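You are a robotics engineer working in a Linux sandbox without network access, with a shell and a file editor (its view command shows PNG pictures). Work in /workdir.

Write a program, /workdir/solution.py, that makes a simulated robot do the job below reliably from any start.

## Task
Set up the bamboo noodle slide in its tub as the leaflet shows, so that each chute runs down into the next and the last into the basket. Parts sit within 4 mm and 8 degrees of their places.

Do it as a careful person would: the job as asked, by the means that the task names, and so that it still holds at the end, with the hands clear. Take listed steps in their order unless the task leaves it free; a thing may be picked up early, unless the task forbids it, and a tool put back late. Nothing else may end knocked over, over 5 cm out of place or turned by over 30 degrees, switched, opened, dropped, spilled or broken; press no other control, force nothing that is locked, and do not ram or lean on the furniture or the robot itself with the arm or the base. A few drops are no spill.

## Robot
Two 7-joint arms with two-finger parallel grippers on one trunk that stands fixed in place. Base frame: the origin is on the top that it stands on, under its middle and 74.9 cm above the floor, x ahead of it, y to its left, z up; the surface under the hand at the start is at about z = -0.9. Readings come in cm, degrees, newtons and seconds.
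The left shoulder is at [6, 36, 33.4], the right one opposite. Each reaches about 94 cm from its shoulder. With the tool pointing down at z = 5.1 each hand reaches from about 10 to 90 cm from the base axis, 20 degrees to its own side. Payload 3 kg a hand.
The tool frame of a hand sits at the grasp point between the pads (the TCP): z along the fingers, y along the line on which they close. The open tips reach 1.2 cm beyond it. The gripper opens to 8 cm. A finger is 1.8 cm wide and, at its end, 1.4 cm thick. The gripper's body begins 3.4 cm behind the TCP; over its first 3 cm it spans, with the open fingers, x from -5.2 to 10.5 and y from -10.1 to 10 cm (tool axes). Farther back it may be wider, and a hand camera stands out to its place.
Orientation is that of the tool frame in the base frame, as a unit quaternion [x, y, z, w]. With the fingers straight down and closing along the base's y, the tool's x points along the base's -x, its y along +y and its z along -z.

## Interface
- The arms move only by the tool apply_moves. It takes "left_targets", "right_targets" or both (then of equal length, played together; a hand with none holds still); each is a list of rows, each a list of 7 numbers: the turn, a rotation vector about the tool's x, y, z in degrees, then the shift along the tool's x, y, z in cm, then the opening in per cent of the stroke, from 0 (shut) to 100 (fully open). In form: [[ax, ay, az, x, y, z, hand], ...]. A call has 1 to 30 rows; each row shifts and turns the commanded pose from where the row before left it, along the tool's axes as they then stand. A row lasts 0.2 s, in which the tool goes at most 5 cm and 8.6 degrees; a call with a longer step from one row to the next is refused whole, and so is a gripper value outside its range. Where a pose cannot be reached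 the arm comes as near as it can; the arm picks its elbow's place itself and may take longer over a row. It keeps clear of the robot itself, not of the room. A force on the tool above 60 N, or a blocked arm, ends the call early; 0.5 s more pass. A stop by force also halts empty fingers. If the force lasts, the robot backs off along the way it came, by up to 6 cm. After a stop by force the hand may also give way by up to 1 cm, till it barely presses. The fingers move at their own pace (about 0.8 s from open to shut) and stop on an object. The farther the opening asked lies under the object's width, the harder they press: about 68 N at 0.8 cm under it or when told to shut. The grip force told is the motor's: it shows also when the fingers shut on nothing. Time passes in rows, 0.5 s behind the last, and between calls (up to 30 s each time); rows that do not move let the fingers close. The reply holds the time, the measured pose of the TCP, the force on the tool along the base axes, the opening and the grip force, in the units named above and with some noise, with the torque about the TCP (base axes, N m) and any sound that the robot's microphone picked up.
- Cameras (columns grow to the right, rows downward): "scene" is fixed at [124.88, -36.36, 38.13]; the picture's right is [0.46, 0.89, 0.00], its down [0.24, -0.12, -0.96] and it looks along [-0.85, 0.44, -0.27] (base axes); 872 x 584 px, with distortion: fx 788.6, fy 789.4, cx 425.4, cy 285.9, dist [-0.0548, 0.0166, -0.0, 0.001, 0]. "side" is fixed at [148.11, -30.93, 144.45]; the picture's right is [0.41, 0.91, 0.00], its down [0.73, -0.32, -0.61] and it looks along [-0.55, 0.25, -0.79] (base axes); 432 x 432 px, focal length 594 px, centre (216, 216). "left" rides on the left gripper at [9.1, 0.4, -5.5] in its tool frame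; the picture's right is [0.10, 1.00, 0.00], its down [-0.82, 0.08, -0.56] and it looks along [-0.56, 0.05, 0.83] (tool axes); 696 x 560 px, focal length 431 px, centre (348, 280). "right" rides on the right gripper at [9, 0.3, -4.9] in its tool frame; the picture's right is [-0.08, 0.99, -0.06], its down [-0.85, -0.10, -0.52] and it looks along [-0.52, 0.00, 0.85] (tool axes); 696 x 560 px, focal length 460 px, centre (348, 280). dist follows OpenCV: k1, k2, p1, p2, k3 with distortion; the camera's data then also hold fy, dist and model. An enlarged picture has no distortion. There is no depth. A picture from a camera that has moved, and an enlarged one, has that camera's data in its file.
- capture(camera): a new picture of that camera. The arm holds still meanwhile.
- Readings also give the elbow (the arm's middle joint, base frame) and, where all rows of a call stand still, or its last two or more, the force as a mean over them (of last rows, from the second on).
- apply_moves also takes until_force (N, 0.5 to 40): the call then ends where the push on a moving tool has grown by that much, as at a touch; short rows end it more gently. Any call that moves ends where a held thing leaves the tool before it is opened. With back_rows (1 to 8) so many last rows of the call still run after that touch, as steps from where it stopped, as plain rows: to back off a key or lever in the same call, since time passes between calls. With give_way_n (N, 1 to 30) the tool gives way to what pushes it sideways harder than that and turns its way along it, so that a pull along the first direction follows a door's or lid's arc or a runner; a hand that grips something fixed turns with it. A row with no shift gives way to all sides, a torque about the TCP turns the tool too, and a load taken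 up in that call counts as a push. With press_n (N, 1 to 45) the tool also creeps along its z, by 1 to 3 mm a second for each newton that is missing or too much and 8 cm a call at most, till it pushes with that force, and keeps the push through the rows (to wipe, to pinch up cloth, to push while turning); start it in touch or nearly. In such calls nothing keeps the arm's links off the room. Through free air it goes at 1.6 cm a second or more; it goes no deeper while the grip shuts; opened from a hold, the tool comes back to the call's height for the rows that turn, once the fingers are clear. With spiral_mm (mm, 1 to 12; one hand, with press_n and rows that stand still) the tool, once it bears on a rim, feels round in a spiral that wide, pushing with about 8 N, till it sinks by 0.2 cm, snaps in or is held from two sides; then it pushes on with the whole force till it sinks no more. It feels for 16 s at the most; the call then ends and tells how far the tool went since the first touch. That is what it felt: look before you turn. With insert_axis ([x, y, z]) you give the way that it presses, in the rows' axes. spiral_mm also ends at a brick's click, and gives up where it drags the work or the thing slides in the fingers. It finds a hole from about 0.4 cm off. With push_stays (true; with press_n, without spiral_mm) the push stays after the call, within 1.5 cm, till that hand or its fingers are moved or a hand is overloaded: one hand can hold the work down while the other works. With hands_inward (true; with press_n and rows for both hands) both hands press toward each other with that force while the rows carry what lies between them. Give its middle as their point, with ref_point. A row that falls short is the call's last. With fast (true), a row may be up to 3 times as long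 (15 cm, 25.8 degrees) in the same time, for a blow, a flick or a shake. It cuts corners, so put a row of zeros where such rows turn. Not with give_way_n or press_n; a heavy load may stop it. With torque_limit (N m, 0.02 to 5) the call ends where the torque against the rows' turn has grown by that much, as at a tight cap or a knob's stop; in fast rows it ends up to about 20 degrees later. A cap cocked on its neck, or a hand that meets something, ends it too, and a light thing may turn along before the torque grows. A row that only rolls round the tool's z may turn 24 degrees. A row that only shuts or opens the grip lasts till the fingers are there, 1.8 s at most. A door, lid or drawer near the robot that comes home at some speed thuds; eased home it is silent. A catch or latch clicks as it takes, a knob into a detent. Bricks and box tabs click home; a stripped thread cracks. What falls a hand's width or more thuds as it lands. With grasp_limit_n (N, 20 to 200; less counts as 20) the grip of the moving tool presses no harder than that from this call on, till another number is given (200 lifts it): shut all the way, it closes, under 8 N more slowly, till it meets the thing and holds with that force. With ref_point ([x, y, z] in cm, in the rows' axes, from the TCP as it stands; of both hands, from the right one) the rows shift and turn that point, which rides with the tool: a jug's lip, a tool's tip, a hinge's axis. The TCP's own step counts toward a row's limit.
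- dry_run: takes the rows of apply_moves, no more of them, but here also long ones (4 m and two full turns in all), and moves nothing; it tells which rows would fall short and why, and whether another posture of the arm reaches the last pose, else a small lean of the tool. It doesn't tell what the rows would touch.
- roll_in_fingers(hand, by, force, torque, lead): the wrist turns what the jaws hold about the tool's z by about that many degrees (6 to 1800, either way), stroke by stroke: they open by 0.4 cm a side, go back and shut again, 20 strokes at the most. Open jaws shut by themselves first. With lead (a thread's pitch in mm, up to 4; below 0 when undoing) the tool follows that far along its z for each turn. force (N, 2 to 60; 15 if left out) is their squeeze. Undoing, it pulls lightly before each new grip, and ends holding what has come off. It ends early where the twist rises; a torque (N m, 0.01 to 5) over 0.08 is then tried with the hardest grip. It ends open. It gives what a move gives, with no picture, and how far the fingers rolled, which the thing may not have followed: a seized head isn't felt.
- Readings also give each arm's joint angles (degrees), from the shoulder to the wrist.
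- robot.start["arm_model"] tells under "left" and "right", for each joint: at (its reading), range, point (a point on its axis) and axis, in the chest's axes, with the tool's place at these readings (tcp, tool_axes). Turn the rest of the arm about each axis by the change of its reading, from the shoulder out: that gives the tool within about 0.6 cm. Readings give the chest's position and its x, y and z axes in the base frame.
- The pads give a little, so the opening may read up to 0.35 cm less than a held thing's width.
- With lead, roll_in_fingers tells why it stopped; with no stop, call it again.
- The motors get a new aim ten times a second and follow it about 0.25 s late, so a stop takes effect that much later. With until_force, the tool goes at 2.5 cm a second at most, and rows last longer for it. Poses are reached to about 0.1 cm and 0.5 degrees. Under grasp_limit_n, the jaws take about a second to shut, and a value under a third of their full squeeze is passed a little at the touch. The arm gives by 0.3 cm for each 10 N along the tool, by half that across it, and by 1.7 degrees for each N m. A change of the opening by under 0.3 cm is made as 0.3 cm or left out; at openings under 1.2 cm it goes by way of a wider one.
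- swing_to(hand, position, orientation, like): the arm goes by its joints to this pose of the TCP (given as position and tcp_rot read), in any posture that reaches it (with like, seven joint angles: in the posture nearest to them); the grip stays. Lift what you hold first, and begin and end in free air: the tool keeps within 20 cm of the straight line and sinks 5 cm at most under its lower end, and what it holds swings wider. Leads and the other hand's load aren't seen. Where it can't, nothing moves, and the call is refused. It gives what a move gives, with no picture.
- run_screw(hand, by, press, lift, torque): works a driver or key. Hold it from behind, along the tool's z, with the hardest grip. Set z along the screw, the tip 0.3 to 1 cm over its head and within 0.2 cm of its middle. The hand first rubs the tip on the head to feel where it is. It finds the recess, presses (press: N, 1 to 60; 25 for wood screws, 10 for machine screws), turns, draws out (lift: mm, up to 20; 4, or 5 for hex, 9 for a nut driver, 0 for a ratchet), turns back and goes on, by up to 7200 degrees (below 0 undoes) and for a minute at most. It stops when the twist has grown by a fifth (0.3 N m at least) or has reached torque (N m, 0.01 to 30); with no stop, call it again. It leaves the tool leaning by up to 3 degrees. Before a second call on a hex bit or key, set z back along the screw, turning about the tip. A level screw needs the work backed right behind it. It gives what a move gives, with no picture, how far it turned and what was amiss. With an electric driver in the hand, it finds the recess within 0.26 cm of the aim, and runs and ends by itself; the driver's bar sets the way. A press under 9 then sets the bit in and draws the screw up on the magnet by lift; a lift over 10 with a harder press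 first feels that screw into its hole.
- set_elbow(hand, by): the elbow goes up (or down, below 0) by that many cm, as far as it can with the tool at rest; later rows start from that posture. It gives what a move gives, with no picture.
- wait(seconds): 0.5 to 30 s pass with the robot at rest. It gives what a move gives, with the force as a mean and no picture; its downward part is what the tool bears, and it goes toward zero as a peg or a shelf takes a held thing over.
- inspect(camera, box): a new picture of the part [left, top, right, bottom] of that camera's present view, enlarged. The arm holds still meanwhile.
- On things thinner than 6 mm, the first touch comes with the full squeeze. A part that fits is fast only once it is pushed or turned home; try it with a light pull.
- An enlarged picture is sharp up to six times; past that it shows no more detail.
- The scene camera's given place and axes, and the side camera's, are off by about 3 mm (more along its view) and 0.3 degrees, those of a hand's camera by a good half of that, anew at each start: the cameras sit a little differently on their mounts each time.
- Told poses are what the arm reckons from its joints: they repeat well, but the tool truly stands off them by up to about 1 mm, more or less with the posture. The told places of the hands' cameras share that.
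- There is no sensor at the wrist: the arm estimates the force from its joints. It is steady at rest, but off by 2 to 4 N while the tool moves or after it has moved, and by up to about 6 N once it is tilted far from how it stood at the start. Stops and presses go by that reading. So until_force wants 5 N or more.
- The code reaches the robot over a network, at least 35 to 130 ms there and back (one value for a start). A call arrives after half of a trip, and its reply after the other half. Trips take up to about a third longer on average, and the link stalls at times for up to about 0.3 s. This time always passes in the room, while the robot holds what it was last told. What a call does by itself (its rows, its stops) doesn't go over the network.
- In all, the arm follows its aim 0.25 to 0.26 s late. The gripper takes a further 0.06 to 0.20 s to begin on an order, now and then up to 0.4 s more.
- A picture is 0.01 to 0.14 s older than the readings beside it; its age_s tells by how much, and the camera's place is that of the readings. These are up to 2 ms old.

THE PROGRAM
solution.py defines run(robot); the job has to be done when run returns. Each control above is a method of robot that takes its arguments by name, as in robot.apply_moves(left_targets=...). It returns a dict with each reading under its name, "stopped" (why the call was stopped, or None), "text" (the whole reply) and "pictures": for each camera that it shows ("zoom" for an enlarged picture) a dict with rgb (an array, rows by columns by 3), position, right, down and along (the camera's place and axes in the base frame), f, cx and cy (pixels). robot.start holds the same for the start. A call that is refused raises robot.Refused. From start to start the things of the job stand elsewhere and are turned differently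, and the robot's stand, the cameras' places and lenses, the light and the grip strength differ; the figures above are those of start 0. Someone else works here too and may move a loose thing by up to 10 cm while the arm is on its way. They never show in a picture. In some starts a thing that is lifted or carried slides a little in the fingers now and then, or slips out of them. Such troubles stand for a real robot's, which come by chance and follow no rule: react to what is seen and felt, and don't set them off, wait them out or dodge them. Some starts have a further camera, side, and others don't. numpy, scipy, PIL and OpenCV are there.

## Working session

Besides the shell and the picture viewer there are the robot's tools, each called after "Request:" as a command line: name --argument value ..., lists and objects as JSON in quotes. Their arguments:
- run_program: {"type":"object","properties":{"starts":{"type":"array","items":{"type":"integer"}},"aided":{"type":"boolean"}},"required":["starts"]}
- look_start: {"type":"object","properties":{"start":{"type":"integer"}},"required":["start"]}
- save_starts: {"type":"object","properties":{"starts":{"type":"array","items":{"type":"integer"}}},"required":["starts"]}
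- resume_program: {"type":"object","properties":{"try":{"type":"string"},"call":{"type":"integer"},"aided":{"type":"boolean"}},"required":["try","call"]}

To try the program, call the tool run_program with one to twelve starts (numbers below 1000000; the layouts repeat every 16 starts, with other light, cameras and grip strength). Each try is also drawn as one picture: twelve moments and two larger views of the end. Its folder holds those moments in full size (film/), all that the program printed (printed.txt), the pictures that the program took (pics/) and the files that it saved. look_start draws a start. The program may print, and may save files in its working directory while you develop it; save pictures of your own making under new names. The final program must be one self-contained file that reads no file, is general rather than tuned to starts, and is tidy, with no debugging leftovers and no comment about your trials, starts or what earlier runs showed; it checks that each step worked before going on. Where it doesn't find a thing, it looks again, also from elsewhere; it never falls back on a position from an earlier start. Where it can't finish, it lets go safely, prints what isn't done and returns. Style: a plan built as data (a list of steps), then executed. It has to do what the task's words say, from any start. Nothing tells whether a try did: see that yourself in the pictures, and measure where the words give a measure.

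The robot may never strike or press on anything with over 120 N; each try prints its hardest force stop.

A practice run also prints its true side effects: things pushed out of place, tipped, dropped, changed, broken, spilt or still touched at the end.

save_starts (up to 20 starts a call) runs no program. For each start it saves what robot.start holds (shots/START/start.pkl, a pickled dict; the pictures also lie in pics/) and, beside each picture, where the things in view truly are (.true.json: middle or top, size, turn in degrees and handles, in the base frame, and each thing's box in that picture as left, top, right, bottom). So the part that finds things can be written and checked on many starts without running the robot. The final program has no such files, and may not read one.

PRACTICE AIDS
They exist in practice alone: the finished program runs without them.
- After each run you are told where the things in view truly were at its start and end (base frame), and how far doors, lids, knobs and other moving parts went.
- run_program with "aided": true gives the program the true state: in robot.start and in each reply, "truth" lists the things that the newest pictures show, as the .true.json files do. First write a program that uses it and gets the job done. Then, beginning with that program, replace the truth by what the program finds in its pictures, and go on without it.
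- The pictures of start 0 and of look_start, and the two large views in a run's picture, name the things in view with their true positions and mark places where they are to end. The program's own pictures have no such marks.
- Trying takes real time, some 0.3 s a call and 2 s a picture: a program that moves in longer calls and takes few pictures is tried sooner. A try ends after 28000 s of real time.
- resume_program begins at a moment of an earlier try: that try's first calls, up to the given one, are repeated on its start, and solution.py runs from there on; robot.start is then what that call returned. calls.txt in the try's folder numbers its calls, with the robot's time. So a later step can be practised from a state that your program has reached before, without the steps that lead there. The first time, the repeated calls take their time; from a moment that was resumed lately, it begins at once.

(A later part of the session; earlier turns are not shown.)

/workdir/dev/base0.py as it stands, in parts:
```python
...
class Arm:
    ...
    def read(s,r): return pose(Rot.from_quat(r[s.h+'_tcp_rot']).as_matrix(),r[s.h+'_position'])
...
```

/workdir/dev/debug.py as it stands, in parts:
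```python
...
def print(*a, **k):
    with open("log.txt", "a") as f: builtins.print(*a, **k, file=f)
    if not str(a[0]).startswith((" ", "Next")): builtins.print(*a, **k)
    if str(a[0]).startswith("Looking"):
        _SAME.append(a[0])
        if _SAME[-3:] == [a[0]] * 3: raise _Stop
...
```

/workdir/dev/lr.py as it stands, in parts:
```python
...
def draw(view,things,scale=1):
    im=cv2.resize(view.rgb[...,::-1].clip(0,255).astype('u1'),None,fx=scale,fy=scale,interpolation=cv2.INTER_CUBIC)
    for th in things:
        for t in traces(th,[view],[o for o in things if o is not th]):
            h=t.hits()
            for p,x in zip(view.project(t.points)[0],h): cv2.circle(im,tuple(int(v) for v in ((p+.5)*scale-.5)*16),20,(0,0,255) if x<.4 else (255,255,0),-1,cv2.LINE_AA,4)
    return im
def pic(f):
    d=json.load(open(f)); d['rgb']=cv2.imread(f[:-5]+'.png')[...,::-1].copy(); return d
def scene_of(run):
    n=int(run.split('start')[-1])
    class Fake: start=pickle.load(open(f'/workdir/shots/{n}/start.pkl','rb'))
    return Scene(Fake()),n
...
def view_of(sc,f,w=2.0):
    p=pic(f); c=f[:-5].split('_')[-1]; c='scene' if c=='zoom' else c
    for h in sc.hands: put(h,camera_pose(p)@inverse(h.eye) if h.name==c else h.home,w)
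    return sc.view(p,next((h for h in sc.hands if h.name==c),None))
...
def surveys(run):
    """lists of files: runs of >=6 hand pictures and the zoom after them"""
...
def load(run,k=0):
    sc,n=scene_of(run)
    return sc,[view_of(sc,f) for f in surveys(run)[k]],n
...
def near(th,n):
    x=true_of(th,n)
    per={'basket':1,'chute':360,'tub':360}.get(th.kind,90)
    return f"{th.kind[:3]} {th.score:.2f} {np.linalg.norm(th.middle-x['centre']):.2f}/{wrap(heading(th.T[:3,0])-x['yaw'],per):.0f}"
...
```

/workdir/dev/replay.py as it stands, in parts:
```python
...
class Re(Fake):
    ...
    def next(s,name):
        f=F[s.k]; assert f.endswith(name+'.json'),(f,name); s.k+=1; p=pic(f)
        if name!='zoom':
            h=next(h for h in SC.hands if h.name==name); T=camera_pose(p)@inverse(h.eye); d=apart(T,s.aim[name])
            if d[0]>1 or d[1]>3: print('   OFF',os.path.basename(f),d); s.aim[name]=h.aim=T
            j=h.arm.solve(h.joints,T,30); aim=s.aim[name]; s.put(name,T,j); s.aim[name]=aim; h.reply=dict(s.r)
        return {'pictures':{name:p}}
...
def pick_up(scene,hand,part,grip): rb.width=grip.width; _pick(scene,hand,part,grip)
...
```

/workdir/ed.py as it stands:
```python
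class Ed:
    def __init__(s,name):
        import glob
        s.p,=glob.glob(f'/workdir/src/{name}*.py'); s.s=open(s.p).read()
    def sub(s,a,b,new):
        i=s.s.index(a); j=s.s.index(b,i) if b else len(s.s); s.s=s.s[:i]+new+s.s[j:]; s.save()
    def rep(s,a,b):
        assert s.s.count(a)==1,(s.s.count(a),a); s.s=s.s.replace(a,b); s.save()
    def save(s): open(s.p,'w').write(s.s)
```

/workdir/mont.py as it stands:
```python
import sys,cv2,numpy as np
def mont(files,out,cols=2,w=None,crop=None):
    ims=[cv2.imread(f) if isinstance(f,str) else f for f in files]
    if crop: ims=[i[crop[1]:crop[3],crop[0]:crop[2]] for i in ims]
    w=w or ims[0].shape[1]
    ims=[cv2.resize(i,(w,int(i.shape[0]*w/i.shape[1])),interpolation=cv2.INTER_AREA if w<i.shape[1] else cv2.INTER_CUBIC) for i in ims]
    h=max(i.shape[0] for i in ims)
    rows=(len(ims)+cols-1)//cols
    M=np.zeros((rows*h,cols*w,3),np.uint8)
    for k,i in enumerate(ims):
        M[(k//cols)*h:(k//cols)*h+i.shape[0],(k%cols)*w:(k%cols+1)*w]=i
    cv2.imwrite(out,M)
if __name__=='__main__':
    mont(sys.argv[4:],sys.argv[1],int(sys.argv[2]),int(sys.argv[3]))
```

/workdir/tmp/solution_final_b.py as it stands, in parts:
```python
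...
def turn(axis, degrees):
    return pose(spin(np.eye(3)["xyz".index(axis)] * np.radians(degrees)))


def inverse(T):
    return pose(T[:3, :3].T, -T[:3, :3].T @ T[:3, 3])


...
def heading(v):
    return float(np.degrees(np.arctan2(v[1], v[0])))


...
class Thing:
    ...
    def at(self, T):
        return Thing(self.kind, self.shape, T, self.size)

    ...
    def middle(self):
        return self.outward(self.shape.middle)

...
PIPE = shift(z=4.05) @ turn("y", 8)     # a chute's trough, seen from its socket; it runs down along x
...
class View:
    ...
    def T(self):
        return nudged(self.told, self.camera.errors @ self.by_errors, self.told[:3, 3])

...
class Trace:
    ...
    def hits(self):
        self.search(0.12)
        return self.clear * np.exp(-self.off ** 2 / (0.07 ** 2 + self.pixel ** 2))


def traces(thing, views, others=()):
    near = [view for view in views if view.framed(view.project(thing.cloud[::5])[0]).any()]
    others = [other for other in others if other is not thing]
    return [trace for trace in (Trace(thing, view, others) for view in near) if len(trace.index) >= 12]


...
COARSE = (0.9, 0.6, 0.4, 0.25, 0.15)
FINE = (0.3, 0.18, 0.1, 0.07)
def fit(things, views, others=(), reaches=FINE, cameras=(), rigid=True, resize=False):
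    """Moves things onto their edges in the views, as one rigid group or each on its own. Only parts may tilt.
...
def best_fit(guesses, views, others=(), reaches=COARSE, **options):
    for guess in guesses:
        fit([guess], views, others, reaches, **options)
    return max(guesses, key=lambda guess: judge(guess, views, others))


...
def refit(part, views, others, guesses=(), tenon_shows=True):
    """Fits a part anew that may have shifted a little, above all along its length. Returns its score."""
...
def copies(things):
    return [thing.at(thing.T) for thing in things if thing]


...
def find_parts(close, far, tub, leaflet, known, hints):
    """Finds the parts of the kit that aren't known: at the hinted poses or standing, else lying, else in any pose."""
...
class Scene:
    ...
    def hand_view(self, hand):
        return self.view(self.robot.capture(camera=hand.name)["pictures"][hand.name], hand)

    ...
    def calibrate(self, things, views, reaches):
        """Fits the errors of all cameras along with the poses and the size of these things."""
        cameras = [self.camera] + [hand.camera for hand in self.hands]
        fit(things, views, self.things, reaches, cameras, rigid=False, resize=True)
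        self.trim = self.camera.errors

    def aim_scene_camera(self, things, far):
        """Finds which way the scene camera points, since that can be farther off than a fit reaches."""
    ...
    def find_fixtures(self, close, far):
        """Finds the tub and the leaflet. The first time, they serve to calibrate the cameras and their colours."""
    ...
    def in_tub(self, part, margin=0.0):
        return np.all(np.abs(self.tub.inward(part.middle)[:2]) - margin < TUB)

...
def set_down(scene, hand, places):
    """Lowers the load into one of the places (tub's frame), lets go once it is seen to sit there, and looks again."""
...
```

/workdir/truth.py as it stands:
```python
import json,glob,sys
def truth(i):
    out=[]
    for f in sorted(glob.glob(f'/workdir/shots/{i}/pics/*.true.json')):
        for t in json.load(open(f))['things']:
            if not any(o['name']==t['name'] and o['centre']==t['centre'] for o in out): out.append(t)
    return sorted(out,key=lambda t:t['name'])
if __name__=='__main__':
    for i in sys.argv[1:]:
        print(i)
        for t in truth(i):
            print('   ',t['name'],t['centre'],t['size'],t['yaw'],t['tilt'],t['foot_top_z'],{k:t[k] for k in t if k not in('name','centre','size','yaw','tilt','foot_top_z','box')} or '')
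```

```bash
cd /workdir && cat src/50_motion.py
```

```text
# ---------------------------------------------------------------- the arm and the room it needs

# Boxes (low and high corner, tool axes): palm, its upper half, side box, camera, its back, its bracket, wrist, its pod.
HAND_BOXES = np.array([[[-2.3, -10.3, -7.0], [2.3, 10.3, -3.4]], [[-3.2, -10.6, -15.5], [3.2, 10.6, -7.0]],
                       [[-5.3, -2.0, -8.6], [-2.0, 2.0, -4.2]], [[7.2, -2.4, -9.0], [11.0, 2.4, -3.8]],
                       [[11.0, -2.4, -9.0], [12.4, 2.4, -4.8]], [[3.0, -1.0, -11.0], [9.0, 1.2, -6.5]],
                       [[-5.0, -5.0, -26.0], [5.0, 5.0, -10.0]], [[2.0, -7.5, -19.5], [7.5, 7.5, -12.0]]])
# The arm's plate, foot and column, seen from its shoulder.
STAND_BOXES = np.array([[[-16, -11, -35], [10.5, 11, -33]], [[-16, -9.5, -33], [7.5, 9.5, -19]],
                        [[-7, -7, -19], [7, 7, -6]]])
BODY_MARGIN = 0.5
FAR = 4.0
APPROACH = shift(z=-7.0)    # where the hand stops before a grip, and to where it backs off
HOVER = shift(z=2.2)        # where it stops over the place for its load


def hand_boxes(opening):
    """The two finger tips, the two finger roots and the hand's body."""
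    gap = opening / 2
    tip = np.array([[-0.9, gap, -1.0], [0.9, gap + 1.45, 1.05]])
    root = np.array([[-1.1, gap + 0.6, -3.6], [1.1, gap + 2.65, -1.2]])
    fingers = np.sort([box * [1, side, 1] for box in (tip, root) for side in (1, -1)], axis=1)
    return np.concatenate([fingers, HAND_BOXES])


def boxes_thing(boxes, T):
    faces = [face for low, high in boxes
             for face in block(*(high - low) * [0.5, 0.5, 1], at=shift(*(low + high)[:2] / 2, low[2]))]
    return Thing("robot", Shape(faces, 2.0), T)


def hand_room(tool, opening, points, floor=-np.inf, body_margin=BODY_MARGIN):
    """The least distance of the hand from the points and the floor."""
    boxes = hand_boxes(opening)
    middles, halves = boxes.mean(1), (boxes[:, 1] - boxes[:, 0]) / 2
    room = carry(tool, middles)[:, 2] - halves @ np.abs(tool[2, :3]) - floor
    local = carry(inverse(tool), points)
    local = local[(local[:, 2] < 1 + FAR) & (np.abs(local[:, 1]) < 10 + FAR) & (np.abs(local[:, 0] - 3.5) < 9 + FAR)]
    if len(local):
        outside = np.maximum(np.abs(local - middles[:, None]) - halves[:, None], 0)
        room = np.minimum(room, np.sqrt(np.einsum("bpk,bpk->bp", outside, outside).min(1)))
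    room[4:] -= body_margin
    return min(room.min(), FAR)


class Obstacles:
    """What the hand, its load and the arm have to keep off."""

    def __init__(self, things, floor):
        self.points, self.floor = np.concatenate([thing.cloud for thing in things]), floor
        self.tree = cKDTree(self.points)

    def hand_room(self, tool, opening):
        return hand_room(tool, opening, self.points, self.floor)

    def room(self, points, radius=0.0):
        distances = self.tree.query(points, distance_upper_bound=FAR + np.max(radius))[0]
        return min(FAR, np.min(np.minimum(distances, points[:, 2] - self.floor) - radius))


def yaw_of(tool):
    """The yaw that the tool would have if it were swung straight down."""
    lean = unit(np.cross(-UP, tool[:3, 2])) * np.radians(angle(-UP, tool[:3, 2]))
    return heading(-spin(-lean) @ tool[:3, 0])


def tool_pose(position, yaw, pitch=0.0):
    return shift(*position) @ turn("z", yaw) @ DOWN @ turn("y", pitch)


def line(start, end, step=3.0, degrees=6.0):
    """Evenly spaced poses from start (left out) to end."""
    swing, way = spin_of(end @ inverse(start)), (end - start)[:3, 3]
    count = int(np.ceil(max(*np.divide(apart(start, end), (step, degrees)), 1)))
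    return [pose(spin(t * swing) @ start[:3, :3], start[:3, 3] + t * way) for t in np.arange(1, count + 1) / count]


class Arm:
    """The kinematics of one arm."""

    def __init__(self, model, chest):
        self.zero, self.limits = np.array(model["at"]), np.array(model["range"])
        self.limits[3, 0] = 42.0    # the elbow stays bent
        self.points, self.axes = carry(chest, model["point"]), unit(np.array(model["axis"]) @ chest[:3, :3].T)
        self.tool = chest @ pose(np.array(model["tool_axes"]).T, model["tcp"])
        self.shoulder = self.points[0]

    def forward(self, joints):
        """The tool's pose, and a point on each joint's axis and that axis."""
        rotation, offset, points, axes = np.eye(3), np.zeros(3), np.empty((7, 3)), np.empty((7, 3))
        for k, change in enumerate(np.radians(joints - self.zero)):
            points[k], axes[k] = rotation @ self.points[k] + offset, rotation @ self.axes[k]
            rotation = rotation @ spin(self.axes[k] * change)
            offset = points[k] - rotation @ self.points[k]
        return pose(rotation, offset) @ self.tool, points, axes

    def slopes(self, joints, point):
        """How the tool turns, and how this point of it shifts, with each joint."""
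        _, points, axes = self.forward(joints)
        return np.c_[axes, np.cross(axes, point - points)]

    def solve(self, joints, goal, rounds, free=np.ones(7)):
        """Moves the free joints as little as can be to bring the tool to the goal; None if it doesn't get there."""
        for _ in range(rounds):
            tool, points, axes = self.forward(joints)
            miss = np.r_[(goal[:3, 3] - tool[:3, 3]) / 100, cv2.Rodrigues(goal[:3, :3] @ tool[:3, :3].T)[0][:, 0]]
            if np.abs(miss).max() < 2e-3:
                return joints
            slope = np.r_[np.cross(axes, tool[:3, 3] - points).T / 100, axes.T] * free
            change = np.degrees(slope.T @ np.linalg.solve(slope @ slope.T + 1e-5 * np.eye(6), miss))
            joints = joints + change / max(1.0, np.abs(change).max() / 25)
        return None

    def posture(self, goal):
        """The joints that reach the goal with the elbow up, or None."""
        joints = np.array([self.axes[0, 2] * heading(goal[:3, 3] - self.shoulder), 15, 0, 120, 0, 45, 0])
        joints[6] = self.axes[6, 2] * wrap(yaw_of(goal) - yaw_of(self.forward(joints)[0]))
        joints = self.solve(joints, goal, 14, np.arange(7) != 2)
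        if joints is not None:
            joints[6] = self.limits[6].mean() + wrap(joints[6] - self.limits[6].mean())
        return joints

    def sweep(self, first, last, leeway):
        """The tool's poses between two postures as the joints turn evenly, drawn in to this near the straight line."""
        count = int(np.abs(last - first).max() / 10) + 2
        tools = np.array([self.forward(joints)[0] for joints in np.linspace(first, last, count)])
        bulge = tools[:, :3, 3] - np.linspace(tools[0, :3, 3], tools[-1, :3, 3], len(tools))
        tools[:, :3, 3] -= bulge * max(0, 1 - leeway / (np.linalg.norm(bulge, axis=1).max() + 1e-6))
        return tools[1:-1]

    def slack(self, joints):
        """How far the joints are from their limits."""
        return -1.0 if joints is None else min((joints - self.limits[:, 0]).min(), (self.limits[:, 1] - joints).min())

    def easy_yaw(self, position):
        """The yaw that leaves the last joint in the middle of its range."""
        return heading(np.asarray(position) - self.shoulder) + self.axes[6, 2] * self.limits[6].mean()

    def balls(self, joints):
        """Middles and radius of balls that cover the elbow, the forearm and the wrist."""
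        _, points, axes = self.forward(joints)
        return np.r_[np.linspace(points[3], points[5], 6), points[2:3], points[5] + np.outer([-5, 5], axes[5])], 7.0


class Hand:
    """One arm with its gripper: makes its moves and checks that they were made."""

    def __init__(self, robot, name):
        self.robot, self.name, self.reply = robot, name, robot.start
        chest = pose(np.array(robot.start["chest axes"]).T, robot.start["chest position"])
        self.arm, self.camera = Arm(robot.start["arm_model"][name], chest), Camera(name)
        self.side = np.sign(self.arm.shoulder[1])
        self.home = tool_pose(self.arm.shoulder + [26, 23 * self.side, 8], 30 * self.side)
        self.eye = inverse(self.tool) @ camera_pose(robot.start["pictures"][name])
        self.aim, self.opening = self.tool, 8.0
        self.load = self.grip = None    # the thing in the fingers, posed in the tool's frame, and how it is held
        self.mishaps = []               # tool poses at which something went wrong
        self.stand = boxes_thing(STAND_BOXES, shift(*self.arm.shoulder))

    @property
    def tool(self):
        position = self.reply[self.name + "_position"]
        told = pose(Rotation.from_quat(self.reply[self.name + "_tcp_rot"]).as_matrix(), position)
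        return nudged(told, self.camera.errors[6:] @ self.arm.slopes(self.joints, position), position)

    @property
    def joints(self):
        return np.array(self.reply[self.name + "_joint angles"], float)

    @property
    def width(self):
        return self.reply[self.name + "_gripper_width"]

    @property
    def holding(self):
        return bool(self.load) and self.width > max(0.1, self.grip.width - 0.6)

    @property
    def carried(self):
        """The load as it stands in the room."""
        return self.load.at(self.tool @ self.load.T)

    def body(self, fingers_only=False, girth=7.0):
        """The hand, the forearm and the upper arm as things."""
        boxes = hand_boxes(self.width) + np.array([[-0.12], [0.12]])
        if fingers_only:
            return [boxes_thing(boxes[:5], self.tool)]
        things, points = [boxes_thing(boxes, self.tool)], self.arm.forward(self.joints)[1]
        for a, b in (points[[3, 5]], points[[0, 3]]):
            frame = pose(Rotation.align_vectors(b - a, UP)[0].as_matrix(), a)
            things.append(boxes_thing(np.array([[[-girth] * 3, girth + UP * np.linalg.norm(b - a)]]), frame))
        return things

    def rows(self, poses):
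        """The argument that leads this hand from its aim through the poses."""
        steps = [inverse(a) @ b for a, b in zip([self.aim, *poses], poses)]
        rows = [np.r_[np.degrees(spin_of(step)), step[:3, 3], self.opening * 12.5] for step in steps]
        return {self.name + "_targets": np.round(rows, 4).tolist()}

    def follow(self, poses, **options):
        """Goes through the poses. Returns whether a touch (until_force) ended the move."""
        for some in (poses[first:first + 30] for first in range(0, len(poses), 30)):
            self.reply, self.aim = self.robot.apply_moves(**self.rows(some), **options), some[-1]
            distance, degrees = apart(self.tool, self.aim)
            why = self.reply["stopped"]
            if why or distance > 1.2 or degrees > 3:
                if not why: print("      short by", (self.tool - self.aim)[:3, 3], degrees, self.joints, self.reply[self.name + "_ft_force"], [l for l in self.reply.get("text", "").splitlines() if not l.startswith(("left_", "right_", "chest", "t:"))])  # DEBUG
                self.aim = self.tool
                if why and "as much as was asked" in why:
                    return True
                raise Trouble(why or f"the {self.name} hand fell short of its aim")
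        return False

    def feel_to(self, goal, step=0.5, force=8.0):
        """Goes straight to the goal, or till it touches something."""
        return self.follow(line(self.aim, goal, step, 2.0), until_force=force)

    def settle(self, goal, point):
        """Goes to the goal, and edges on till this point of the tool's frame is where it should be."""
        self.follow(line(self.aim, goal, 0.7, 2.0) + [goal])
        for _ in range(3):
            miss = carry(goal, point) - carry(self.tool, point)
            print("      settle", miss.round(2))  # DEBUG
            if np.linalg.norm(miss) < 0.06:
                break
            self.aim = shift(*-0.6 * miss) @ self.aim
            self.follow([goal, goal])

    def set_fingers(self, opening, **options):
        self.opening = min(opening, 8.0)
        self.follow([self.aim], **options)

    def straighten(self):
        """Brings the elbow, which drifts from move to move, back up. Only for a tool in free air."""
        like = self.arm.posture(self.aim)
        if self.arm.slack(like) > 5 and np.abs(like - self.joints).max() > 15:
            try:
                self.reply = self.robot.swing_to(
                    hand=self.name, position=self.aim[:3, 3].tolist(),
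                    orientation=Rotation.from_matrix(self.aim[:3, :3]).as_quat().tolist(), like=like.tolist())
            except self.robot.Refused:
                self.reply = self.robot.set_elbow(hand=self.name, by=15)
            if self.reply["stopped"]:
                self.aim = self.tool

    def strain(self, tool, opening, obstacles):
        """How awkward it is to come in to this pose and to back off from it; infinite if it can't be done.

        A loaded hand gets some grace, since a load never sits in the fingers quite as planned.
        """
        most_lean, least_room, least_slack = (67, 0.05, 3) if self.load else (62, 0.15, 6)
        lean = angle(tool[:3, 2], -UP)
        if lean > most_lean or (room := obstacles.hand_room(tool, opening)) < least_room:
            return np.inf
        postures = [self.arm.posture(T) for T in (tool, tool @ APPROACH)]
        slack = min(map(self.arm.slack, postures))
        if slack < least_slack or min(obstacles.room(*self.arm.balls(joints)) for joints in postures) < 3 * least_room:
            return np.inf
        room = min(room, *(obstacles.hand_room(T, opening) for T in [HOVER @ tool, *line(tool, tool @ APPROACH, 2.4)]))
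        if room < least_room:
            return np.inf
        reach = np.linalg.norm(tool[:3, 3] - self.arm.shoulder)
        failures = sum(np.less(apart(tool, mishap), (9, 25)).all() for mishap in self.mishaps)
        return 1 / min(room, 2.5) + 20 / min(slack, 45) + (lean / 45) ** 2 + (reach / 85) ** 3 + 2 * failures ** 2

    def room(self, tool, obstacles):
        """The room that the hand and its load have at this pose."""
        room = obstacles.hand_room(tool, max(self.opening, self.width))
        return min(room, obstacles.room(carry(tool, self.load.cloud[::3]))) if self.load else room

    def can_follow(self, poses, obstacles):
        """Whether the arm gets through the poses within its limits, clear of the room and of the robot."""
        joints = self.joints
        for tool in poses:
            joints = self.arm.solve(joints, tool, 5)
            if self.arm.slack(joints) < min(3.0, self.arm.slack(self.joints) - 0.5) or joints is None:
                return False
            if obstacles.room(*self.arm.balls(joints)) < 0:
                return False
        marks = poses[::-(len(poses) // 30 + 1)][::-1]
        return "would fall short" not in self.robot.dry_run(**self.rows(marks))["text"]

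    def ramps(self, foot, joints, obstacles):
        """Ways up from a pose, straight or slanting: their cost, their poses, and the joints and room at the top."""
        room, slack = self.room(foot, obstacles), self.arm.slack(joints)
        snug, ramps = min(0.3, room - 0.15), [(0.0, [foot], joints, room)]
        outward = unit((foot[:3, 3] - self.arm.shoulder) * [1, 1, 0])
        straight = 2 * (self.room(shift(z=2) @ foot, obstacles) >= snug)
        backward = foot[:3, 2] * [1, 1, 0] / min(foot[2, 2], -0.6)
        for slant in (0 * UP, backward, outward, -outward, np.cross(UP, outward), np.cross(outward, UP)):
            cost, poses, upper = 0.0, [foot], joints
            for rise in range(2, min(38, int(56 - foot[2, 3])), 2):
                poses = poses + [shift(*rise * UP + (rise - straight) * slant) @ foot]
                upper, room = self.arm.solve(upper, poses[-1], 5), self.room(poses[-1], obstacles)
                if upper is None or self.arm.slack(upper) < min(4.0, slack) or room < snug:
                    break
                cost += 2 + 2 * slant.any() + 2 / max(room, 0.3)
                if rise in (4, 8, 14, 20, 28, 36):
                    ramps.append((cost, poses, upper, room))
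        return ramps

    def crossings(self, pairs, obstacles, margin, leeway):
        """Yields the ways over pairs of ramps that keep this margin between the ramps' tops."""
        for (_, up, first, room0), (_, down, last, room1) in pairs:
            if min(room0, room1) < margin:
                continue
            marks = [up[-1], *self.arm.sweep(first, last, leeway), down[-1]]
            if all(self.room(tool, obstacles) >= margin for tool in marks):
                across = [tool for a, b in zip(marks, marks[1:]) for tool in line(a, b, 2.0 if self.load else 3.0)]
                if all(self.room(tool, obstacles) >= margin for tool in across):
                    yield up + up[-1:] + across + down[::-1]

    def route(self, goal, obstacles, beyond=()):
        """A way up, across and down to the goal, from which the poses beyond can be followed too; or None.

        If it can be, a load is kept near the straight line, and so over the table.
        """
        end = self.arm.posture(goal)
        if self.arm.slack(end) < 0:
            return None
        pairs = itertools.product(self.ramps(self.aim, self.joints, obstacles), self.ramps(goal, end, obstacles))
        pairs = sorted(pairs, key=lambda pair: pair[0][0] + pair[1][0])
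        for leeway, margin in itertools.product((7, np.inf) if self.load else (np.inf,), (2.5, 1.0)):
            for poses in itertools.islice(self.crossings(pairs, obstacles, margin, leeway), 6):
                if self.can_follow(poses + list(beyond), obstacles):
                    return poses
        return None

    def travel(self, goal, obstacles):
        """Goes to the goal. If there is no way from here, the hand first edges to where it is less cramped."""
        def ease(tool):
            slack = self.arm.slack(self.arm.posture(tool))
            return 10 * min(self.room(tool, obstacles), 2) + min(slack, 12) + tool[2, 3]

        for _ in range(4):
            if poses := self.route(goal, obstacles):
                self.follow(poses)
                return
            print("      cramped", self.joints)  # DEBUG
            self.feel_to(max((shift(*way) @ self.aim for way in (5 * UP, *circle(4, 3, 8))), key=ease))
            if self.aim[2, 3] > 28:
                self.straighten()
        raise Trouble(f"the {self.name} hand has no free way")

    def view_pose(self, target, distance, yaw, pitch):
        """The tool pose from which the hand's camera looks at the target."""
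        eye = tool_pose((0, 0, 0), yaw, pitch) @ self.eye
        return tool_pose(target - distance * eye[:3, 2] - eye[:3, 3], yaw, pitch)
```

```bash
cd /workdir && cat dev/lr.py; cat > dev/t3204c.py <<'EOF'
exec(open('/workdir/dev/lr.py').read())
th,cams=pickle.load(open('tmp/s3204.pkl','rb'))
trim=cams[0][0]
print('trim',np.degrees(trim[:3]),trim[3:6])
for k in (696,703):
    views,things,found=pickle.load(open(f'tmp/rp_3204_{k}.pkl','rb'))
    p=found[0]; o=[t for t in things if t is not p]
    left=views[1].camera.errors.copy()
    print(k,'left',np.degrees(left[:3]),left[3:6])
    print(' hand',np.degrees(views[0].camera.errors[:3]),views[0].camera.errors[3:6],'vs',np.degrees(cams[1][0][:3]),cams[1][0][3:6])
    for name,e in (('left',left),('trim',trim)):
        views[1].camera.errors=e
        for g in (p.at(p.T),p.at(p.T@PIPE@turn('z',180)@inverse(PIPE))):
            s=refit(g,views,o)
            print('  ',name,g.middle.round(2),'yaw %.1f'%heading(g.T[:3,0]),'%.2f'%s,[(len(t.index),round(float(np.sum(t.hits()-0.4)),1)) for t in traces(g,views,o)])
EOF
export OMP_NUM_THREADS=1 OPENBLAS_NUM_THREADS=1; python3 dev/t3204c.py
```

```text
"""load surveys from a run's pics"""
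import pickle,sys,time,glob,json,os,re
sys.path.insert(0,'/workdir')
exec(''.join(open(f).read() for f in sorted(glob.glob(os.environ.get('SRC','/workdir/src')+'/*.py'))))
from mont import mont
from truth import truth
np.set_printoptions(suppress=True,linewidth=200,precision=2)
def debug(*a): pass
def draw(view,things,scale=1):
    im=cv2.resize(view.rgb[...,::-1].clip(0,255).astype('u1'),None,fx=scale,fy=scale,interpolation=cv2.INTER_CUBIC)
    for th in things:
        for t in traces(th,[view],[o for o in things if o is not th]):
            h=t.hits()
            for p,x in zip(view.project(t.points)[0],h): cv2.circle(im,tuple(int(v) for v in ((p+.5)*scale-.5)*16),20,(0,0,255) if x<.4 else (255,255,0),-1,cv2.LINE_AA,4)
    return im
def pic(f):
    d=json.load(open(f)); d['rgb']=cv2.imread(f[:-5]+'.png')[...,::-1].copy(); return d
def scene_of(run):
    n=int(run.split('start')[-1])
    class Fake: start=pickle.load(open(f'/workdir/shots/{n}/start.pkl','rb'))
    return Scene(Fake()),n
def put(h,T,w=2.0):
    h.reply={h.name+'_position':T[:3,3],h.name+'_tcp_rot':Rotation.from_matrix(T[:3,:3]).as_quat(),h.name+'_gripper_width':w,h.name+'_joint angles':h.arm.posture(T)}
    if h.reply[h.name+'_joint angles'] is None: h.reply[h.name+'_joint angles']=h.arm.posture(h.home)
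    h.aim=T
def view_of(sc,f,w=2.0):
    p=pic(f); c=f[:-5].split('_')[-1]; c='scene' if c=='zoom' else c
    for h in sc.hands: put(h,camera_pose(p)@inverse(h.eye) if h.name==c else h.home,w)
    return sc.view(p,next((h for h in sc.hands if h.name==c),None))
def files(run):
    return sorted((f for f in glob.glob(f'/workdir/runs/{run}/pics/*.json') if '/000_' not in f),key=lambda f:int(os.path.basename(f).split('_')[0]))
def surveys(run):
    """lists of files: runs of >=6 hand pictures and the zoom after them"""
    out,cur=[],[]
    for f in files(run):
        if f.endswith('zoom.json'):
            if len(cur)>=6: out.append(cur+[f])
            cur=[]
        else: cur.append(f)
    return out
def load(run,k=0):
    sc,n=scene_of(run)
    return sc,[view_of(sc,f) for f in surveys(run)[k]],n
def true_of(th,n): return min(truth(n),key=lambda x:np.linalg.norm(np.array(x['centre'])-th.middle))
def near(th,n):
    x=true_of(th,n)
    per={'basket':1,'chute':360,'tub':360}.get(th.kind,90)
    return f"{th.kind[:3]} {th.score:.2f} {np.linalg.norm(th.middle-x['centre']):.2f}/{wrap(heading(th.T[:3,0])-x['yaw'],per):.0f}"
RUNS=[f'011_start{n}' for n in (32,33,34,36,37,38,39,40,41,42,44,45)]+[f'008_start{n}' for n in [0,17,2,3,20,5,6,23,9,13,30,47]]
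trim [ 0.19  0.05 -0.18] [ 0.11 -0.02  0.03]
696 left [ 0.2   0.02 -0.28] [ 0.1  -0.09  0.14]
 hand [0.13 0.19 0.09] [-0.07  0.15  0.08] vs [0.13 0.18 0.08] [-0.06  0.14  0.09]
   left [55.86 46.76  1.94] yaw -13.9 0.69 [(193, 60.5), (237, 77.1)]
   left [55.78 46.8   1.94] yaw 150.6 0.77 [(218, 58.2), (249, 121.1)]
   trim [56.06 46.67  1.86] yaw -14.0 0.73 [(196, 78.2), (237, 74.3)]
   trim [55.97 46.71  1.86] yaw 150.5 0.89 [(219, 111.8), (249, 119.2)]
703 left [ 0.2   0.02 -0.28] [ 0.1  -0.09  0.14]
 hand [0.13 0.19 0.09] [-0.07  0.15  0.08] vs [0.13 0.18 0.08] [-0.06  0.14  0.09]
   left [55.93 46.68  1.98] yaw 149.9 0.76 [(264, 95.0), (249, 98.3)]
   left [56.02 46.65  1.97] yaw -14.5 0.63 [(289, 79.0), (237, 60.2)]
   trim [55.97 46.7   1.87] yaw 150.5 0.91 [(265, 140.4), (249, 127.7)]
   trim [56.06 46.67  1.87] yaw -14.0 0.73 [(290, 109.7), (237, 83.4)]
```

```bash
cd /workdir && cat > dev/t3204c.py <<'EOF'
exec(open('/workdir/dev/lr.py').read())
th,cams=pickle.load(open('tmp/s3204.pkl','rb'))
trim=cams[0][0]
K=sorted(int(f[-7:-4]) for f in glob.glob('tmp/rp_3204_*.pkl'))[2:]
for k0,k in list(zip(K,K[1:]))[:4]+list(zip(K,K[1:]))[-2:]:
    T0=pickle.load(open(f'tmp/rp_3204_{k0}.pkl','rb'))[2][0].T
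    views,things,found=pickle.load(open(f'tmp/rp_3204_{k}.pkl','rb'))
    p=found[0]; o=[t for t in things if t is not p]
    left=views[1].camera.errors.copy()
    print(k,'from yaw %.1f'%heading(T0[:3,0]),'run gave %.1f'%heading(p.T[:3,0]),p.middle)
    for name,e in (('left',left),('trim',trim)):
        views[1].camera.errors=e
        q=p.at(T0); refit(q,views,o)
        for g in (q.at(q.T),q.at(q.T@PIPE@turn('z',180)@inverse(PIPE))):
            s=refit(g,views,o)
            print('  ',name,g.middle.round(2),'yaw %.1f tilt %.1f'%(heading(g.T[:3,0]),g.tilt),'%.2f'%s,[(len(t.index),round(float(np.sum(t.hits()-0.4)),1)) for t in traces(g,views,o)])
EOF
export OMP_NUM_THREADS=1 OPENBLAS_NUM_THREADS=1; python3 dev/t3204c.py
```

```text
500 from yaw -13.9 run gave 149.9 [55.93 46.69  1.97]
   left [56.04 46.7   1.94] yaw -14.1 tilt 76.0 0.62 [(293, 109.7), (237, 22.5)]
   left [55.93 46.69  1.97] yaw 149.9 tilt 76.1 0.75 [(269, 91.0), (249, 96.1)]
   trim [56.06 46.68  1.86] yaw -14.0 tilt 75.8 0.74 [(293, 113.4), (237, 83.9)]
   trim [55.97 46.71  1.86] yaw 150.5 tilt 75.9 0.92 [(268, 142.6), (249, 127.0)]
507 from yaw 149.9 run gave -13.9 [55.86 46.77  1.94]
   left [55.96 46.73  1.93] yaw 149.5 tilt 75.7 0.66 [(220, 43.4), (249, 77.9)]
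   left [55.86 46.77  1.94] yaw -13.9 tilt 75.9 0.69 [(192, 59.2), (237, 77.5)]
   trim [55.98 46.71  1.86] yaw 150.5 tilt 75.8 0.87 [(218, 106.8), (249, 117.3)]
   trim [56.05 46.68  1.86] yaw -14.0 tilt 75.8 0.72 [(195, 69.7), (237, 76.8)]
515 from yaw -13.9 run gave 149.9 [55.93 46.69  1.97]
   left [56.05 46.7   1.94] yaw -14.0 tilt 76.0 0.60 [(292, 111.2), (237, 12.6)]
   left [55.93 46.69  1.97] yaw 149.9 tilt 76.1 0.74 [(269, 87.6), (249, 96.0)]
   trim [56.06 46.68  1.86] yaw -14.0 tilt 75.9 0.75 [(293, 114.4), (237, 83.5)]
   trim [55.97 46.72  1.86] yaw 150.5 tilt 75.9 0.92 [(268, 144.5), (249, 127.9)]
522 from yaw 149.9 run gave -13.9 [55.86 46.77  1.94]
   left [55.95 46.74  1.93] yaw 149.6 tilt 75.6 0.66 [(220, 47.2), (249, 76.2)]
   left [55.86 46.77  1.94] yaw -13.9 tilt 75.9 0.70 [(192, 61.2), (237, 79.8)]
   trim [55.97 46.72  1.85] yaw 150.5 tilt 75.8 0.88 [(218, 107.3), (249, 120.1)]
   trim [56.06 46.68  1.85] yaw -14.0 tilt 75.8 0.72 [(195, 73.8), (237, 77.7)]
696 from yaw 149.9 run gave -13.9 [55.86 46.76  1.94]
   left [55.94 46.74  1.93] yaw 149.6 tilt 75.9 0.67 [(219, 46.4), (249, 79.0)]
   left [55.86 46.76  1.94] yaw -13.9 tilt 75.9 0.69 [(193, 60.5), (237, 77.0)]
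   trim [55.97 46.71  1.86] yaw 150.5 tilt 75.8 0.89 [(219, 111.8), (249, 120.1)]
   trim [56.06 46.67  1.86] yaw -14.0 tilt 75.8 0.73 [(196, 78.2), (237, 74.3)]
703 from yaw -13.9 run gave 149.9 [55.93 46.68  1.98]
   left [56.02 46.65  1.97] yaw -14.5 tilt 76.0 0.63 [(289, 78.3), (237, 60.6)]
   left [55.93 46.68  1.98] yaw 149.9 tilt 76.0 0.76 [(264, 95.0), (249, 98.3)]
   trim [56.06 46.67  1.87] yaw -14.0 tilt 75.9 0.73 [(290, 109.5), (237, 83.8)]
   trim [55.97 46.7   1.87] yaw 150.5 tilt 75.9 0.91 [(265, 140.4), (249, 127.7)]
```

```bash
cd /workdir && cat > dev/t3204d.py <<'EOF'
exec(open('/workdir/dev/lr.py').read())
th,cams=pickle.load(open('tmp/s3204.pkl','rb'))
trim=cams[0][0]
K=sorted(int(f[-7:-4]) for f in glob.glob('tmp/rp_3204_*.pkl'))[2:]
def sep(g,views,o):
    out=[]
    for v in views:
        q=g.at(g.T); fit([q],[v],o); out.append(round(sum(float(np.sum(t.hits()-0.4)) for t in traces(q,[v],o)),1))
    return out
for k0,k in list(zip(K,K[1:]))[:2]:
    T0=pickle.load(open(f'tmp/rp_3204_{k0}.pkl','rb'))[2][0].T
    views,things,found=pickle.load(open(f'tmp/rp_3204_{k}.pkl','rb'))
    p=found[0]; o=[t for t in things if t is not p]
    left=views[1].camera.errors.copy()
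    print(k,'from yaw %.1f'%heading(T0[:3,0]),'run gave %.1f'%heading(p.T[:3,0]),p.middle)
    for name,e in (('left',left),('trim',trim),('2left',2*left-trim),('-left',2*trim-left)):
        views[1].camera.errors=e
        q=p.at(T0); refit(q,views,o)
        for g in (q.at(q.T),q.at(q.T@PIPE@turn('z',180)@inverse(PIPE))):
            s=refit(g,views,o)
            print('  ',name,g.middle.round(2),'yaw %.1f tilt %.1f'%(heading(g.T[:3,0]),g.tilt),'%.2f'%s,[(len(t.index),round(float(np.sum(t.hits()-0.4)),1)) for t in traces(g,views,o)],sep(g,views,o))
for k in (209,341):
    views,things,found=pickle.load(open(f'tmp/rp_3204_{k}.pkl','rb'))
    print(k,[(f.kind,f.middle,round(f.score,2),round(f.tilt)) for f in found[:1]],len(views))
views,things,found=pickle.load(open(f'tmp/rp_3204_341.pkl','rb'))
p=next(t for t in things if t.kind==found[0].kind); o=[t for t in things if t is not p]
left=views[1].camera.errors.copy()
for name,e in (('left',left),('trim',trim)):
    views[1].camera.errors=e
    print(name,[(round(t.share,2),len(t.index)) for t in traces(p,views,o)],[round(best_fit(copies([p]),V,o,(0.4,)+FINE).score,2) for V in (views,views[:1],views[1:])])
cv2.imwrite('tmp/a.png',draw(views[0],things)); cv2.imwrite('tmp/b.png',draw(views[1],things))
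EOF
export OMP_NUM_THREADS=1 OPENBLAS_NUM_THREADS=1; python3 dev/t3204d.py
```

```text
500 from yaw -13.9 run gave 149.9 [55.93 46.69  1.97]
   left [56.04 46.7   1.94] yaw -14.1 tilt 76.0 0.62 [(293, 109.7), (237, 22.5)] [114.0, 85.9]
   left [55.93 46.69  1.97] yaw 149.9 tilt 76.1 0.75 [(269, 91.0), (249, 96.1)] [143.6, 129.7]
   trim [56.06 46.68  1.86] yaw -14.0 tilt 75.8 0.74 [(293, 113.4), (237, 83.9)] [113.9, 85.8]
   trim [55.97 46.71  1.86] yaw 150.5 tilt 75.9 0.92 [(268, 142.6), (249, 127.0)] [143.7, 129.7]
   2left [55.66 46.88  2.01] yaw -13.9 tilt 76.1 0.68 [(245, 66.9), (237, 82.7)] [71.1, 86.2]
   2left [55.58 46.92  2.01] yaw 150.6 tilt 76.1 0.81 [(220, 74.8), (249, 125.3)] [58.3, 129.7]
   -left [56.09 46.7   1.74] yaw -13.4 tilt 75.9 0.62 [(295, 76.8), (238, 63.8)] [114.0, 86.3]
   -left [56.05 46.71  1.75] yaw 150.9 tilt 76.0 0.76 [(269, 83.8), (249, 110.4)] [144.6, 129.7]
507 from yaw 149.9 run gave -13.9 [55.86 46.77  1.94]
   left [55.96 46.73  1.93] yaw 149.5 tilt 75.7 0.66 [(220, 43.4), (249, 77.9)] [113.4, 121.9]
   left [55.86 46.77  1.94] yaw -13.9 tilt 75.9 0.69 [(192, 59.2), (237, 77.5)] [82.0, 77.9]
   trim [55.98 46.71  1.86] yaw 150.5 tilt 75.8 0.87 [(218, 106.8), (249, 117.3)] [113.4, 121.9]
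   trim [56.05 46.68  1.86] yaw -14.0 tilt 75.8 0.72 [(195, 69.7), (237, 76.8)] [82.5, 78.2]
   2left [55.59 46.88  2.02] yaw 150.6 tilt 75.9 0.77 [(213, 58.1), (249, 120.4)] [61.1, 121.8]
   2left [55.67 46.85  2.03] yaw -13.9 tilt 76.0 0.70 [(188, 60.6), (237, 77.4)] [68.0, 77.9]
   -left [56.14 46.64  1.76] yaw 150.5 tilt 75.7 0.76 [(220, 55.1), (249, 121.2)] [113.4, 121.9]
   -left [56.22 46.61  1.76] yaw -14.0 tilt 75.7 0.69 [(198, 55.8), (237, 77.2)] [82.1, 78.1]
209 [('medium', array([47.67, -1.31,  3.04]), np.float64(1.03), 76)] 2
341 [('short', array([57.12, 17.77,  3.31]), np.float64(0.3), 2)] 2
left [(np.float64(0.63), 163)] [np.float64(0.3), 0.0, np.float64(0.3)]
trim [(np.float64(0.63), 163)] [np.float64(0.3), 0.0, np.float64(0.3)]
```

```bash
cd /workdir && grep -n "turn_to_wall\|self.trim\|camera.errors" src/*.py; cat dev/t_resurvey.py; cat dev/t_first.py; sed -n 95,185p src/40_search.py; ls runs | sed 's/_start.*//' | uniq -c | tail -15
```

```text
src/30_fit.py:30:        return nudged(self.told, self.camera.errors @ self.by_errors, self.told[:3, 3])
src/30_fit.py:181:                camera.errors = camera.errors + change
src/30_fit.py:215:def turn_to_wall(chute, views, others):
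src/40_search.py:157:                turn_to_wall(best, views, [tub, leaflet, *parts])
src/50_motion.py:164:        return nudged(told, self.camera.errors[6:] @ self.arm.slopes(self.joints, position), position)
src/60_scene.py:15:        self.tub = self.leaflet = self.trim = None
src/60_scene.py:76:        self.trim = self.camera.errors
src/60_scene.py:81:            self.camera.errors = errors
src/60_scene.py:86:        self.camera.errors = max((np.r_[tilt, pan, np.zeros(11)] for tilt, pan in turns), key=match)
src/60_scene.py:174:        self.camera.errors, others = self.trim, [part, self.leaflet, *self.parts]
src/60_scene.py:194:            turn_to_wall(part, views, [thing for thing in self.things if thing is not part])
"""replays all surveys of a run through the detector"""
exec(open('/workdir/dev/lr.py').read())
for run in sys.argv[1:]:
    sc,n=scene_of(run); S=surveys(run)
    for k,fs in enumerate(S):
        if len(fs)<11 or k>6: continue
        t=time.time(); views=[view_of(sc,f) for f in fs]; close,far=views[:-1],views[-1:]
        if abs(close[0].told[:3,3]-pic(S[0][0])['position']).max()>2: continue
        ok=sc.find_fixtures(close,far)
        sc.parts=find_parts(close,far,sc.tub,sc.leaflet,[],[])
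        if k==0: sc.calibrate([sc.tub]+sc.parts,views,COARSE[1:]+FINE)
        def rev(p):
            if p.kind!='chute': return ''
            o=[x for x in sc.things if x is not p]; g=p.at(p.T@PIPE@turn('z',180)@inverse(PIPE)); refit(g,views,o)
            m=lambda g:sum(np.sum(t.hits()-.4) for t in traces(g,views,o))
            return ' (%.0f/%.0f)'%(m(p),m(g))
        print(n,k,ok,'%.0fs'%(time.time()-t),'leaf %.2f'%sc.leaflet.score,' | '.join('%s %.2f%s%s'%(p.kind[:3],p.score,' tilt %.0f'%p.tilt if p.tilt>3 else '',rev(p)) for p in sc.parts),flush=True)
"""replays the first survey of runs"""
exec(open('/workdir/dev/lr.py').read())
R=sys.argv[2:] or [f'017_start{n}' for n in (56,57,49,51,52,53,54,55,58,61,62)]+[f'015_start{n}' for n in (43,48,50)]+RUNS
for run in R[int(sys.argv[1])::2]:
    sc,views,n=load(run); close,far=views[:-1],views[-1:]; t=time.time()
    sc.park=lambda h:None; todo=[close,[]]; sc.look_around=lambda p:todo.pop(0); sc.far_views=lambda *a:far
    try: sc.survey([])
    except Trouble as e: print(n,e); continue
    S=[judge(p,views,sc.things) for p in sc.parts]; F=[judge(p.at(p.T),far,[o for o in sc.things if o is not p]) for p in sc.things]
    E=[np.linalg.norm(p.middle-true_of(p,n)['centre']) for p in [sc.tub]+sc.parts]
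    print(n,len(sc.parts),'' if todo else 'OUTSKIRTS','leaf %.2f'%sc.leaflet.score,'min %.2f %s'%(min(S),sc.parts[np.argmin(S)].kind),'far',' '.join('%.0f'%(100*f) for f in F),'err %.2f'%max(e for e in E if e<3),np.degrees(sc.camera.errors[:3]),sc.camera.errors[3:6],'%.0fs'%(time.time()-t),flush=True)


def find_tub(views, before, parts):
    """Finds the tub; the first time, also the size of the kit and the table's height."""
    models = [before.at(shift(z=before.T[2, 3]))] if before else [
        Thing("tub", SHAPES["tub"], shift(z=z), size) for size in np.arange(0.9, 1.11, 0.04) for z in (-1.2, -0.4, 0.4)]
    guesses = Volume(views, np.arange(-2, 5, LAYER)).guesses(models, range(0, 360, 3), 5)
    tub = best_fit(guesses + copies([before]), views, parts, resize=not before)
    return best_fit(jogged(tub), views, parts, COARSE[2:], resize=not before)


def jogged(tub):
    """The tub and copies of it a rim's width aside, since the rim's two edges are easily mixed up."""
    return [tub.at(tub.T @ shift(x, y)) for x, y in [(0, 0), *itertools.product((-0.6, 0.6), repeat=2)]]


def find_leaflet(views, before, tub, parts):
    """Finds the leaflet by its level edges. The table's edge looks like them, so the back half gets its own search."""
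    model = Thing("leaflet", SHAPES["leaflet"], shift(z=tub.T[2, 3]))
    volume = Volume(views, [model.corners[:, 2].min(), model.corners[:, 2].max()], [tub])
    guesses = volume.guesses([model], range(-60, 61, 2), 3) + copies([before])
    volume.marks[:, :, int((tub.T[0, 3] - FIRST_CELL[0]) / CELL):] = 0
    guesses += volume.guesses([model], range(-60, 61, 2), 6)
    return best_fit(guesses, views, [tub, *parts], (2, 1.4) + COARSE)


def copies(things):
    return [thing.at(thing.T) for thing in things if thing]


def overlap(a, b):
    return np.mean(cKDTree(a.cloud).query(b.cloud, distance_upper_bound=0.5)[0] < 1) > 0.12


def possible(part, tub, leaflet):
    """Whether a part can be there: it isn't sunk into the table or the tub, nor behind the leaflet's face."""
    corners = tub.inward(part.corners)
    floor = TUB_FLOOR * np.all(np.abs(corners[:, :2]) < TUB, axis=1)
    return np.all(corners[:, 2] > floor - 0.9) and not leaflet.hides(part.middle + [30, 0, 100], part.middle[None])[0]


def find_parts(close, far, tub, leaflet, known, hints):
    """Finds the parts of the kit that aren't known: at the hinted poses or standing, else lying, else in any pose."""
    views, table = close + far, tub.T[2, 3]
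    parts, doubtful = list(known), []
    for attitudes, levels, least in ((STANDING, 3, SURE), (FALLEN, 3, SURE), (LODGED, 14, LIKELY)):
        wanted = KIT - Counter(part.kind for part in parts)
        if not wanted:
            break
        volume = Volume(close, table + np.arange(0, 24, LAYER), [leaflet, *parts])
        guesses = copies(hints) if attitudes is STANDING else []
        for kind, count in wanted.items():
            for attitude in attitudes[kind]:
                model = resting(Thing(kind, SHAPES[kind], attitude, tub.size), 0, 0, table)
                yaws = range(0, 360, 6) if model.tilt > 1 or kind == "chute" else [0]
                guesses += volume.guesses([model], yaws, 1 + 2 * count, levels)
        guesses = [best_fit([guess], views, [tub, leaflet, *parts]) for guess in guesses]
        doubtful += [guess for guess in guesses if possible(guess, tub, leaflet)]
        while doubtful := [guess for guess in doubtful if wanted[guess.kind] and guess.score > 0.2
                           and not any(overlap(part, guess) for part in parts)]:
            best = max(doubtful, key=lambda guess: judge(guess, views, [tub, leaflet, *parts]))
            if best.kind == "chute":
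                turn_to_wall(best, views, [tub, leaflet, *parts])
            if refit(best, views, [tub, leaflet, *parts]) < least:
                break
            parts.append(best)
            wanted[best.kind] -= 1
    return parts


def find_boards(views, table, parts):
    """The blue boards that the parts are laid out on. The one with the chutes has a row of pegs."""
    def way_to_chutes(frame):
        return sum(np.linalg.norm(part.middle[:2] - frame[0]) for part in parts if part.kind == "chute")

    blue = sum(from_above(view, (view.rgb[..., 2] > 1.12 * view.rgb[..., 0] + 2) * open_pixels(view), table + BOARD)
               for view in views)
    labels, count = ndimage.label(ndimage.binary_closing(ndimage.binary_opening(blue > 1.5), iterations=8))
    frames = [cv2.minAreaRect(np.float32(FIRST_CELL + np.argwhere(labels == k + 1) * CELL)) for k in range(count)]
    boards = []
    for middle, sides, yaw in sorted(frames, key=way_to_chutes):
        width, length = np.sort(sides) + 1.4
        if width > 15 and length < 33:
            faces = block(length / 2, width / 2, BOARD)
            for x in () if boards else (-length / 3, 0, length / 3):
                faces += block(0.7, 0.7, BOARD, at=shift(x, 0, BOARD))
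            T = shift(*middle, table) @ turn("z", yaw + 90 * (sides[0] < sides[1]))
            boards.append(Thing("board", Shape(faces, 0.6), T))
    return boards


      1 014
      6 015
      1 016
     12 017
      1 019
      1 020
     12 021
     12 022
      1 024
      1 025
      1 026
     12 027
     12 028
      4 030
     12 032
```

```bash
cd /workdir && cp -r src tmp/src_ctx8_b && python3 - <<'EOF'
from ed import Ed
Ed('30').rep('''    """Turns a chute end for end if its end wall and its socket match the views better that way."""
    def match(guess):
        refit(guess, views, others)
        return sum(np.sum(trace.hits() - 0.4) for trace in traces(guess, views, others))
''','''    """Turns a chute end for end if its end wall and its socket match the views better that way.

    Each view is matched on its own, since the cameras can disagree by more than the two ways round differ.
    """
    def match(guess):
        refit(guess, views, others)
        found = [traces(best_fit([guess.at(guess.T)], [view], others, FINE), [view], others) for view in views]
        return sum(np.sum(trace.hits() - 0.4) for trace in itertools.chain(*found))
''')
Ed('60').rep('''        self.camera.errors, others = self.trim, [part, self.leaflet, *self.parts]
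''','''        others = [part, self.leaflet, *self.parts]
''')
Ed('60').rep('''        views = [self.hand_view(hand)]
        if self.in_tub(part):''','''        self.camera.errors, views = self.trim, [self.hand_view(hand)]
        if self.in_tub(part):''')
Ed('70').rep('''            if change < (1.0 if strain < np.inf else 0.2):    # else the closer look calls for a new plan
                pick_up(scene, hand, part, grip)
                set_down(scene, hand, places)
            else: print("   jumps: replanning", change)  # DEBUG
''','''            if change < (1.0 if strain < np.inf else 0.2):
                pick_up(scene, hand, part, grip)
                set_down(scene, hand, places)
            else:   # the closer look calls for a new plan
                print("   jumps: replanning", change)  # DEBUG
                hand.mishaps.append(planned)
''')
EOF
cat > dev/t_wall.py <<'EOF'
"""old and new wall decision on all surveys of runs: all views, and pairs (nearest hand view + far)"""
exec(open('/workdir/dev/lr.py').read())
def both(p,views,o):
    out=[]
    for g in (p.at(p.T),p.at(p.T@PIPE@turn('z',180)@inverse(PIPE))):
        refit(g,views,o)
        a=sum(np.sum(t.hits()-.4) for t in traces(g,views,o))
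        b=sum(np.sum(t.hits()-.4) for v in views for t in traces(best_fit([g.at(g.T)],[v],o,FINE),[v],o))
        out.append((a,b))
    return 'old %.0f/%.0f new %.0f/%.0f'%(out[0][0],out[1][0],out[0][1],out[1][1])+(' DIFFER' if (out[0][0]>out[1][0])!=(out[0][1]>out[1][1]) else '')
for run in sys.argv[1:]:
    try: sc,n=scene_of(run)
    except FileNotFoundError: print(run,'no shots'); continue
    S=surveys(run)
    for k,fs in enumerate(S):
        if len(fs)<11 or k>6: continue
        t=time.time(); views=[view_of(sc,f) for f in fs]; close,far=views[:-1],views[-1:]
        if abs(close[0].told[:3,3]-pic(S[0][0])['position']).max()>2: continue
        ok=sc.find_fixtures(close,far)
        sc.parts=find_parts(close,far,sc.tub,sc.leaflet,[],[])
        if k==0:
            sc.aim_scene_camera(sc.things, far); sc.calibrate([sc.tub]+sc.parts,views,COARSE[1:]+FINE)
            print(n,'first',len(sc.parts),[near(p,n) for p in sc.parts if p.kind=='chute'],'%.0fs'%(time.time()-t),flush=True)
        for p in sc.parts:
            if p.kind=='chute' and p.tilt>8:
                print(n,k,'tilt %.0f'%p.tilt,p.middle,'%.2f'%p.score,both(p,views,[x for x in sc.things if x is not p]),flush=True)
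EOF
ls shots | tr '\n' ' '; for r in runs/02[1-9]* runs/03*; do echo $(basename $r) $(grep -c "Looking again" $r/printed.txt); done | awk '$2>0' | tr '\n' ';'
```

```text
0 1 10 102 103 109 11 110 112 113 114 116 12 13 14 15 16 1603 1606 1613 1615 17 18 19 2 20 21 22 23 24 25 26 27 28 29 3 30 31 32 3204 3205 33 34 36 37 38 39 4 40 41 42 43 44 45 46 47 48 49 5 50 51 52 53 54 55 56 57 58 6 61 62 64 65 68 7 72 73 74 75 77 8 81 86 9 93 94 021_start64 2;021_start65 2;021_start66 1;021_start68 5;021_start71 1;021_start77 3;021_start78 1;022_start72 6;022_start73 7;022_start74 5;022_start75 9;022_start80 1;022_start81 5;022_start82 3;022_start83 2;022_start86 5;022_start93 7;022_start94 9;022_start95 4;024_start81 4;027_start100 5;027_start101 1;027_start102 1;027_start103 1;027_start104 2;027_start107 8;028_start112 2;028_start113 1;028_start115 4;028_start116 3;028_start1600 1;028_start1613 5;028_start1615 2;030_start1613 1;030_start61 1;030_start77 2;032_start3202 2;032_start3203 5;032_start3204 3;032_start3205 1;032_start3213 1;032_start3214 1;032_start3215 1;
```

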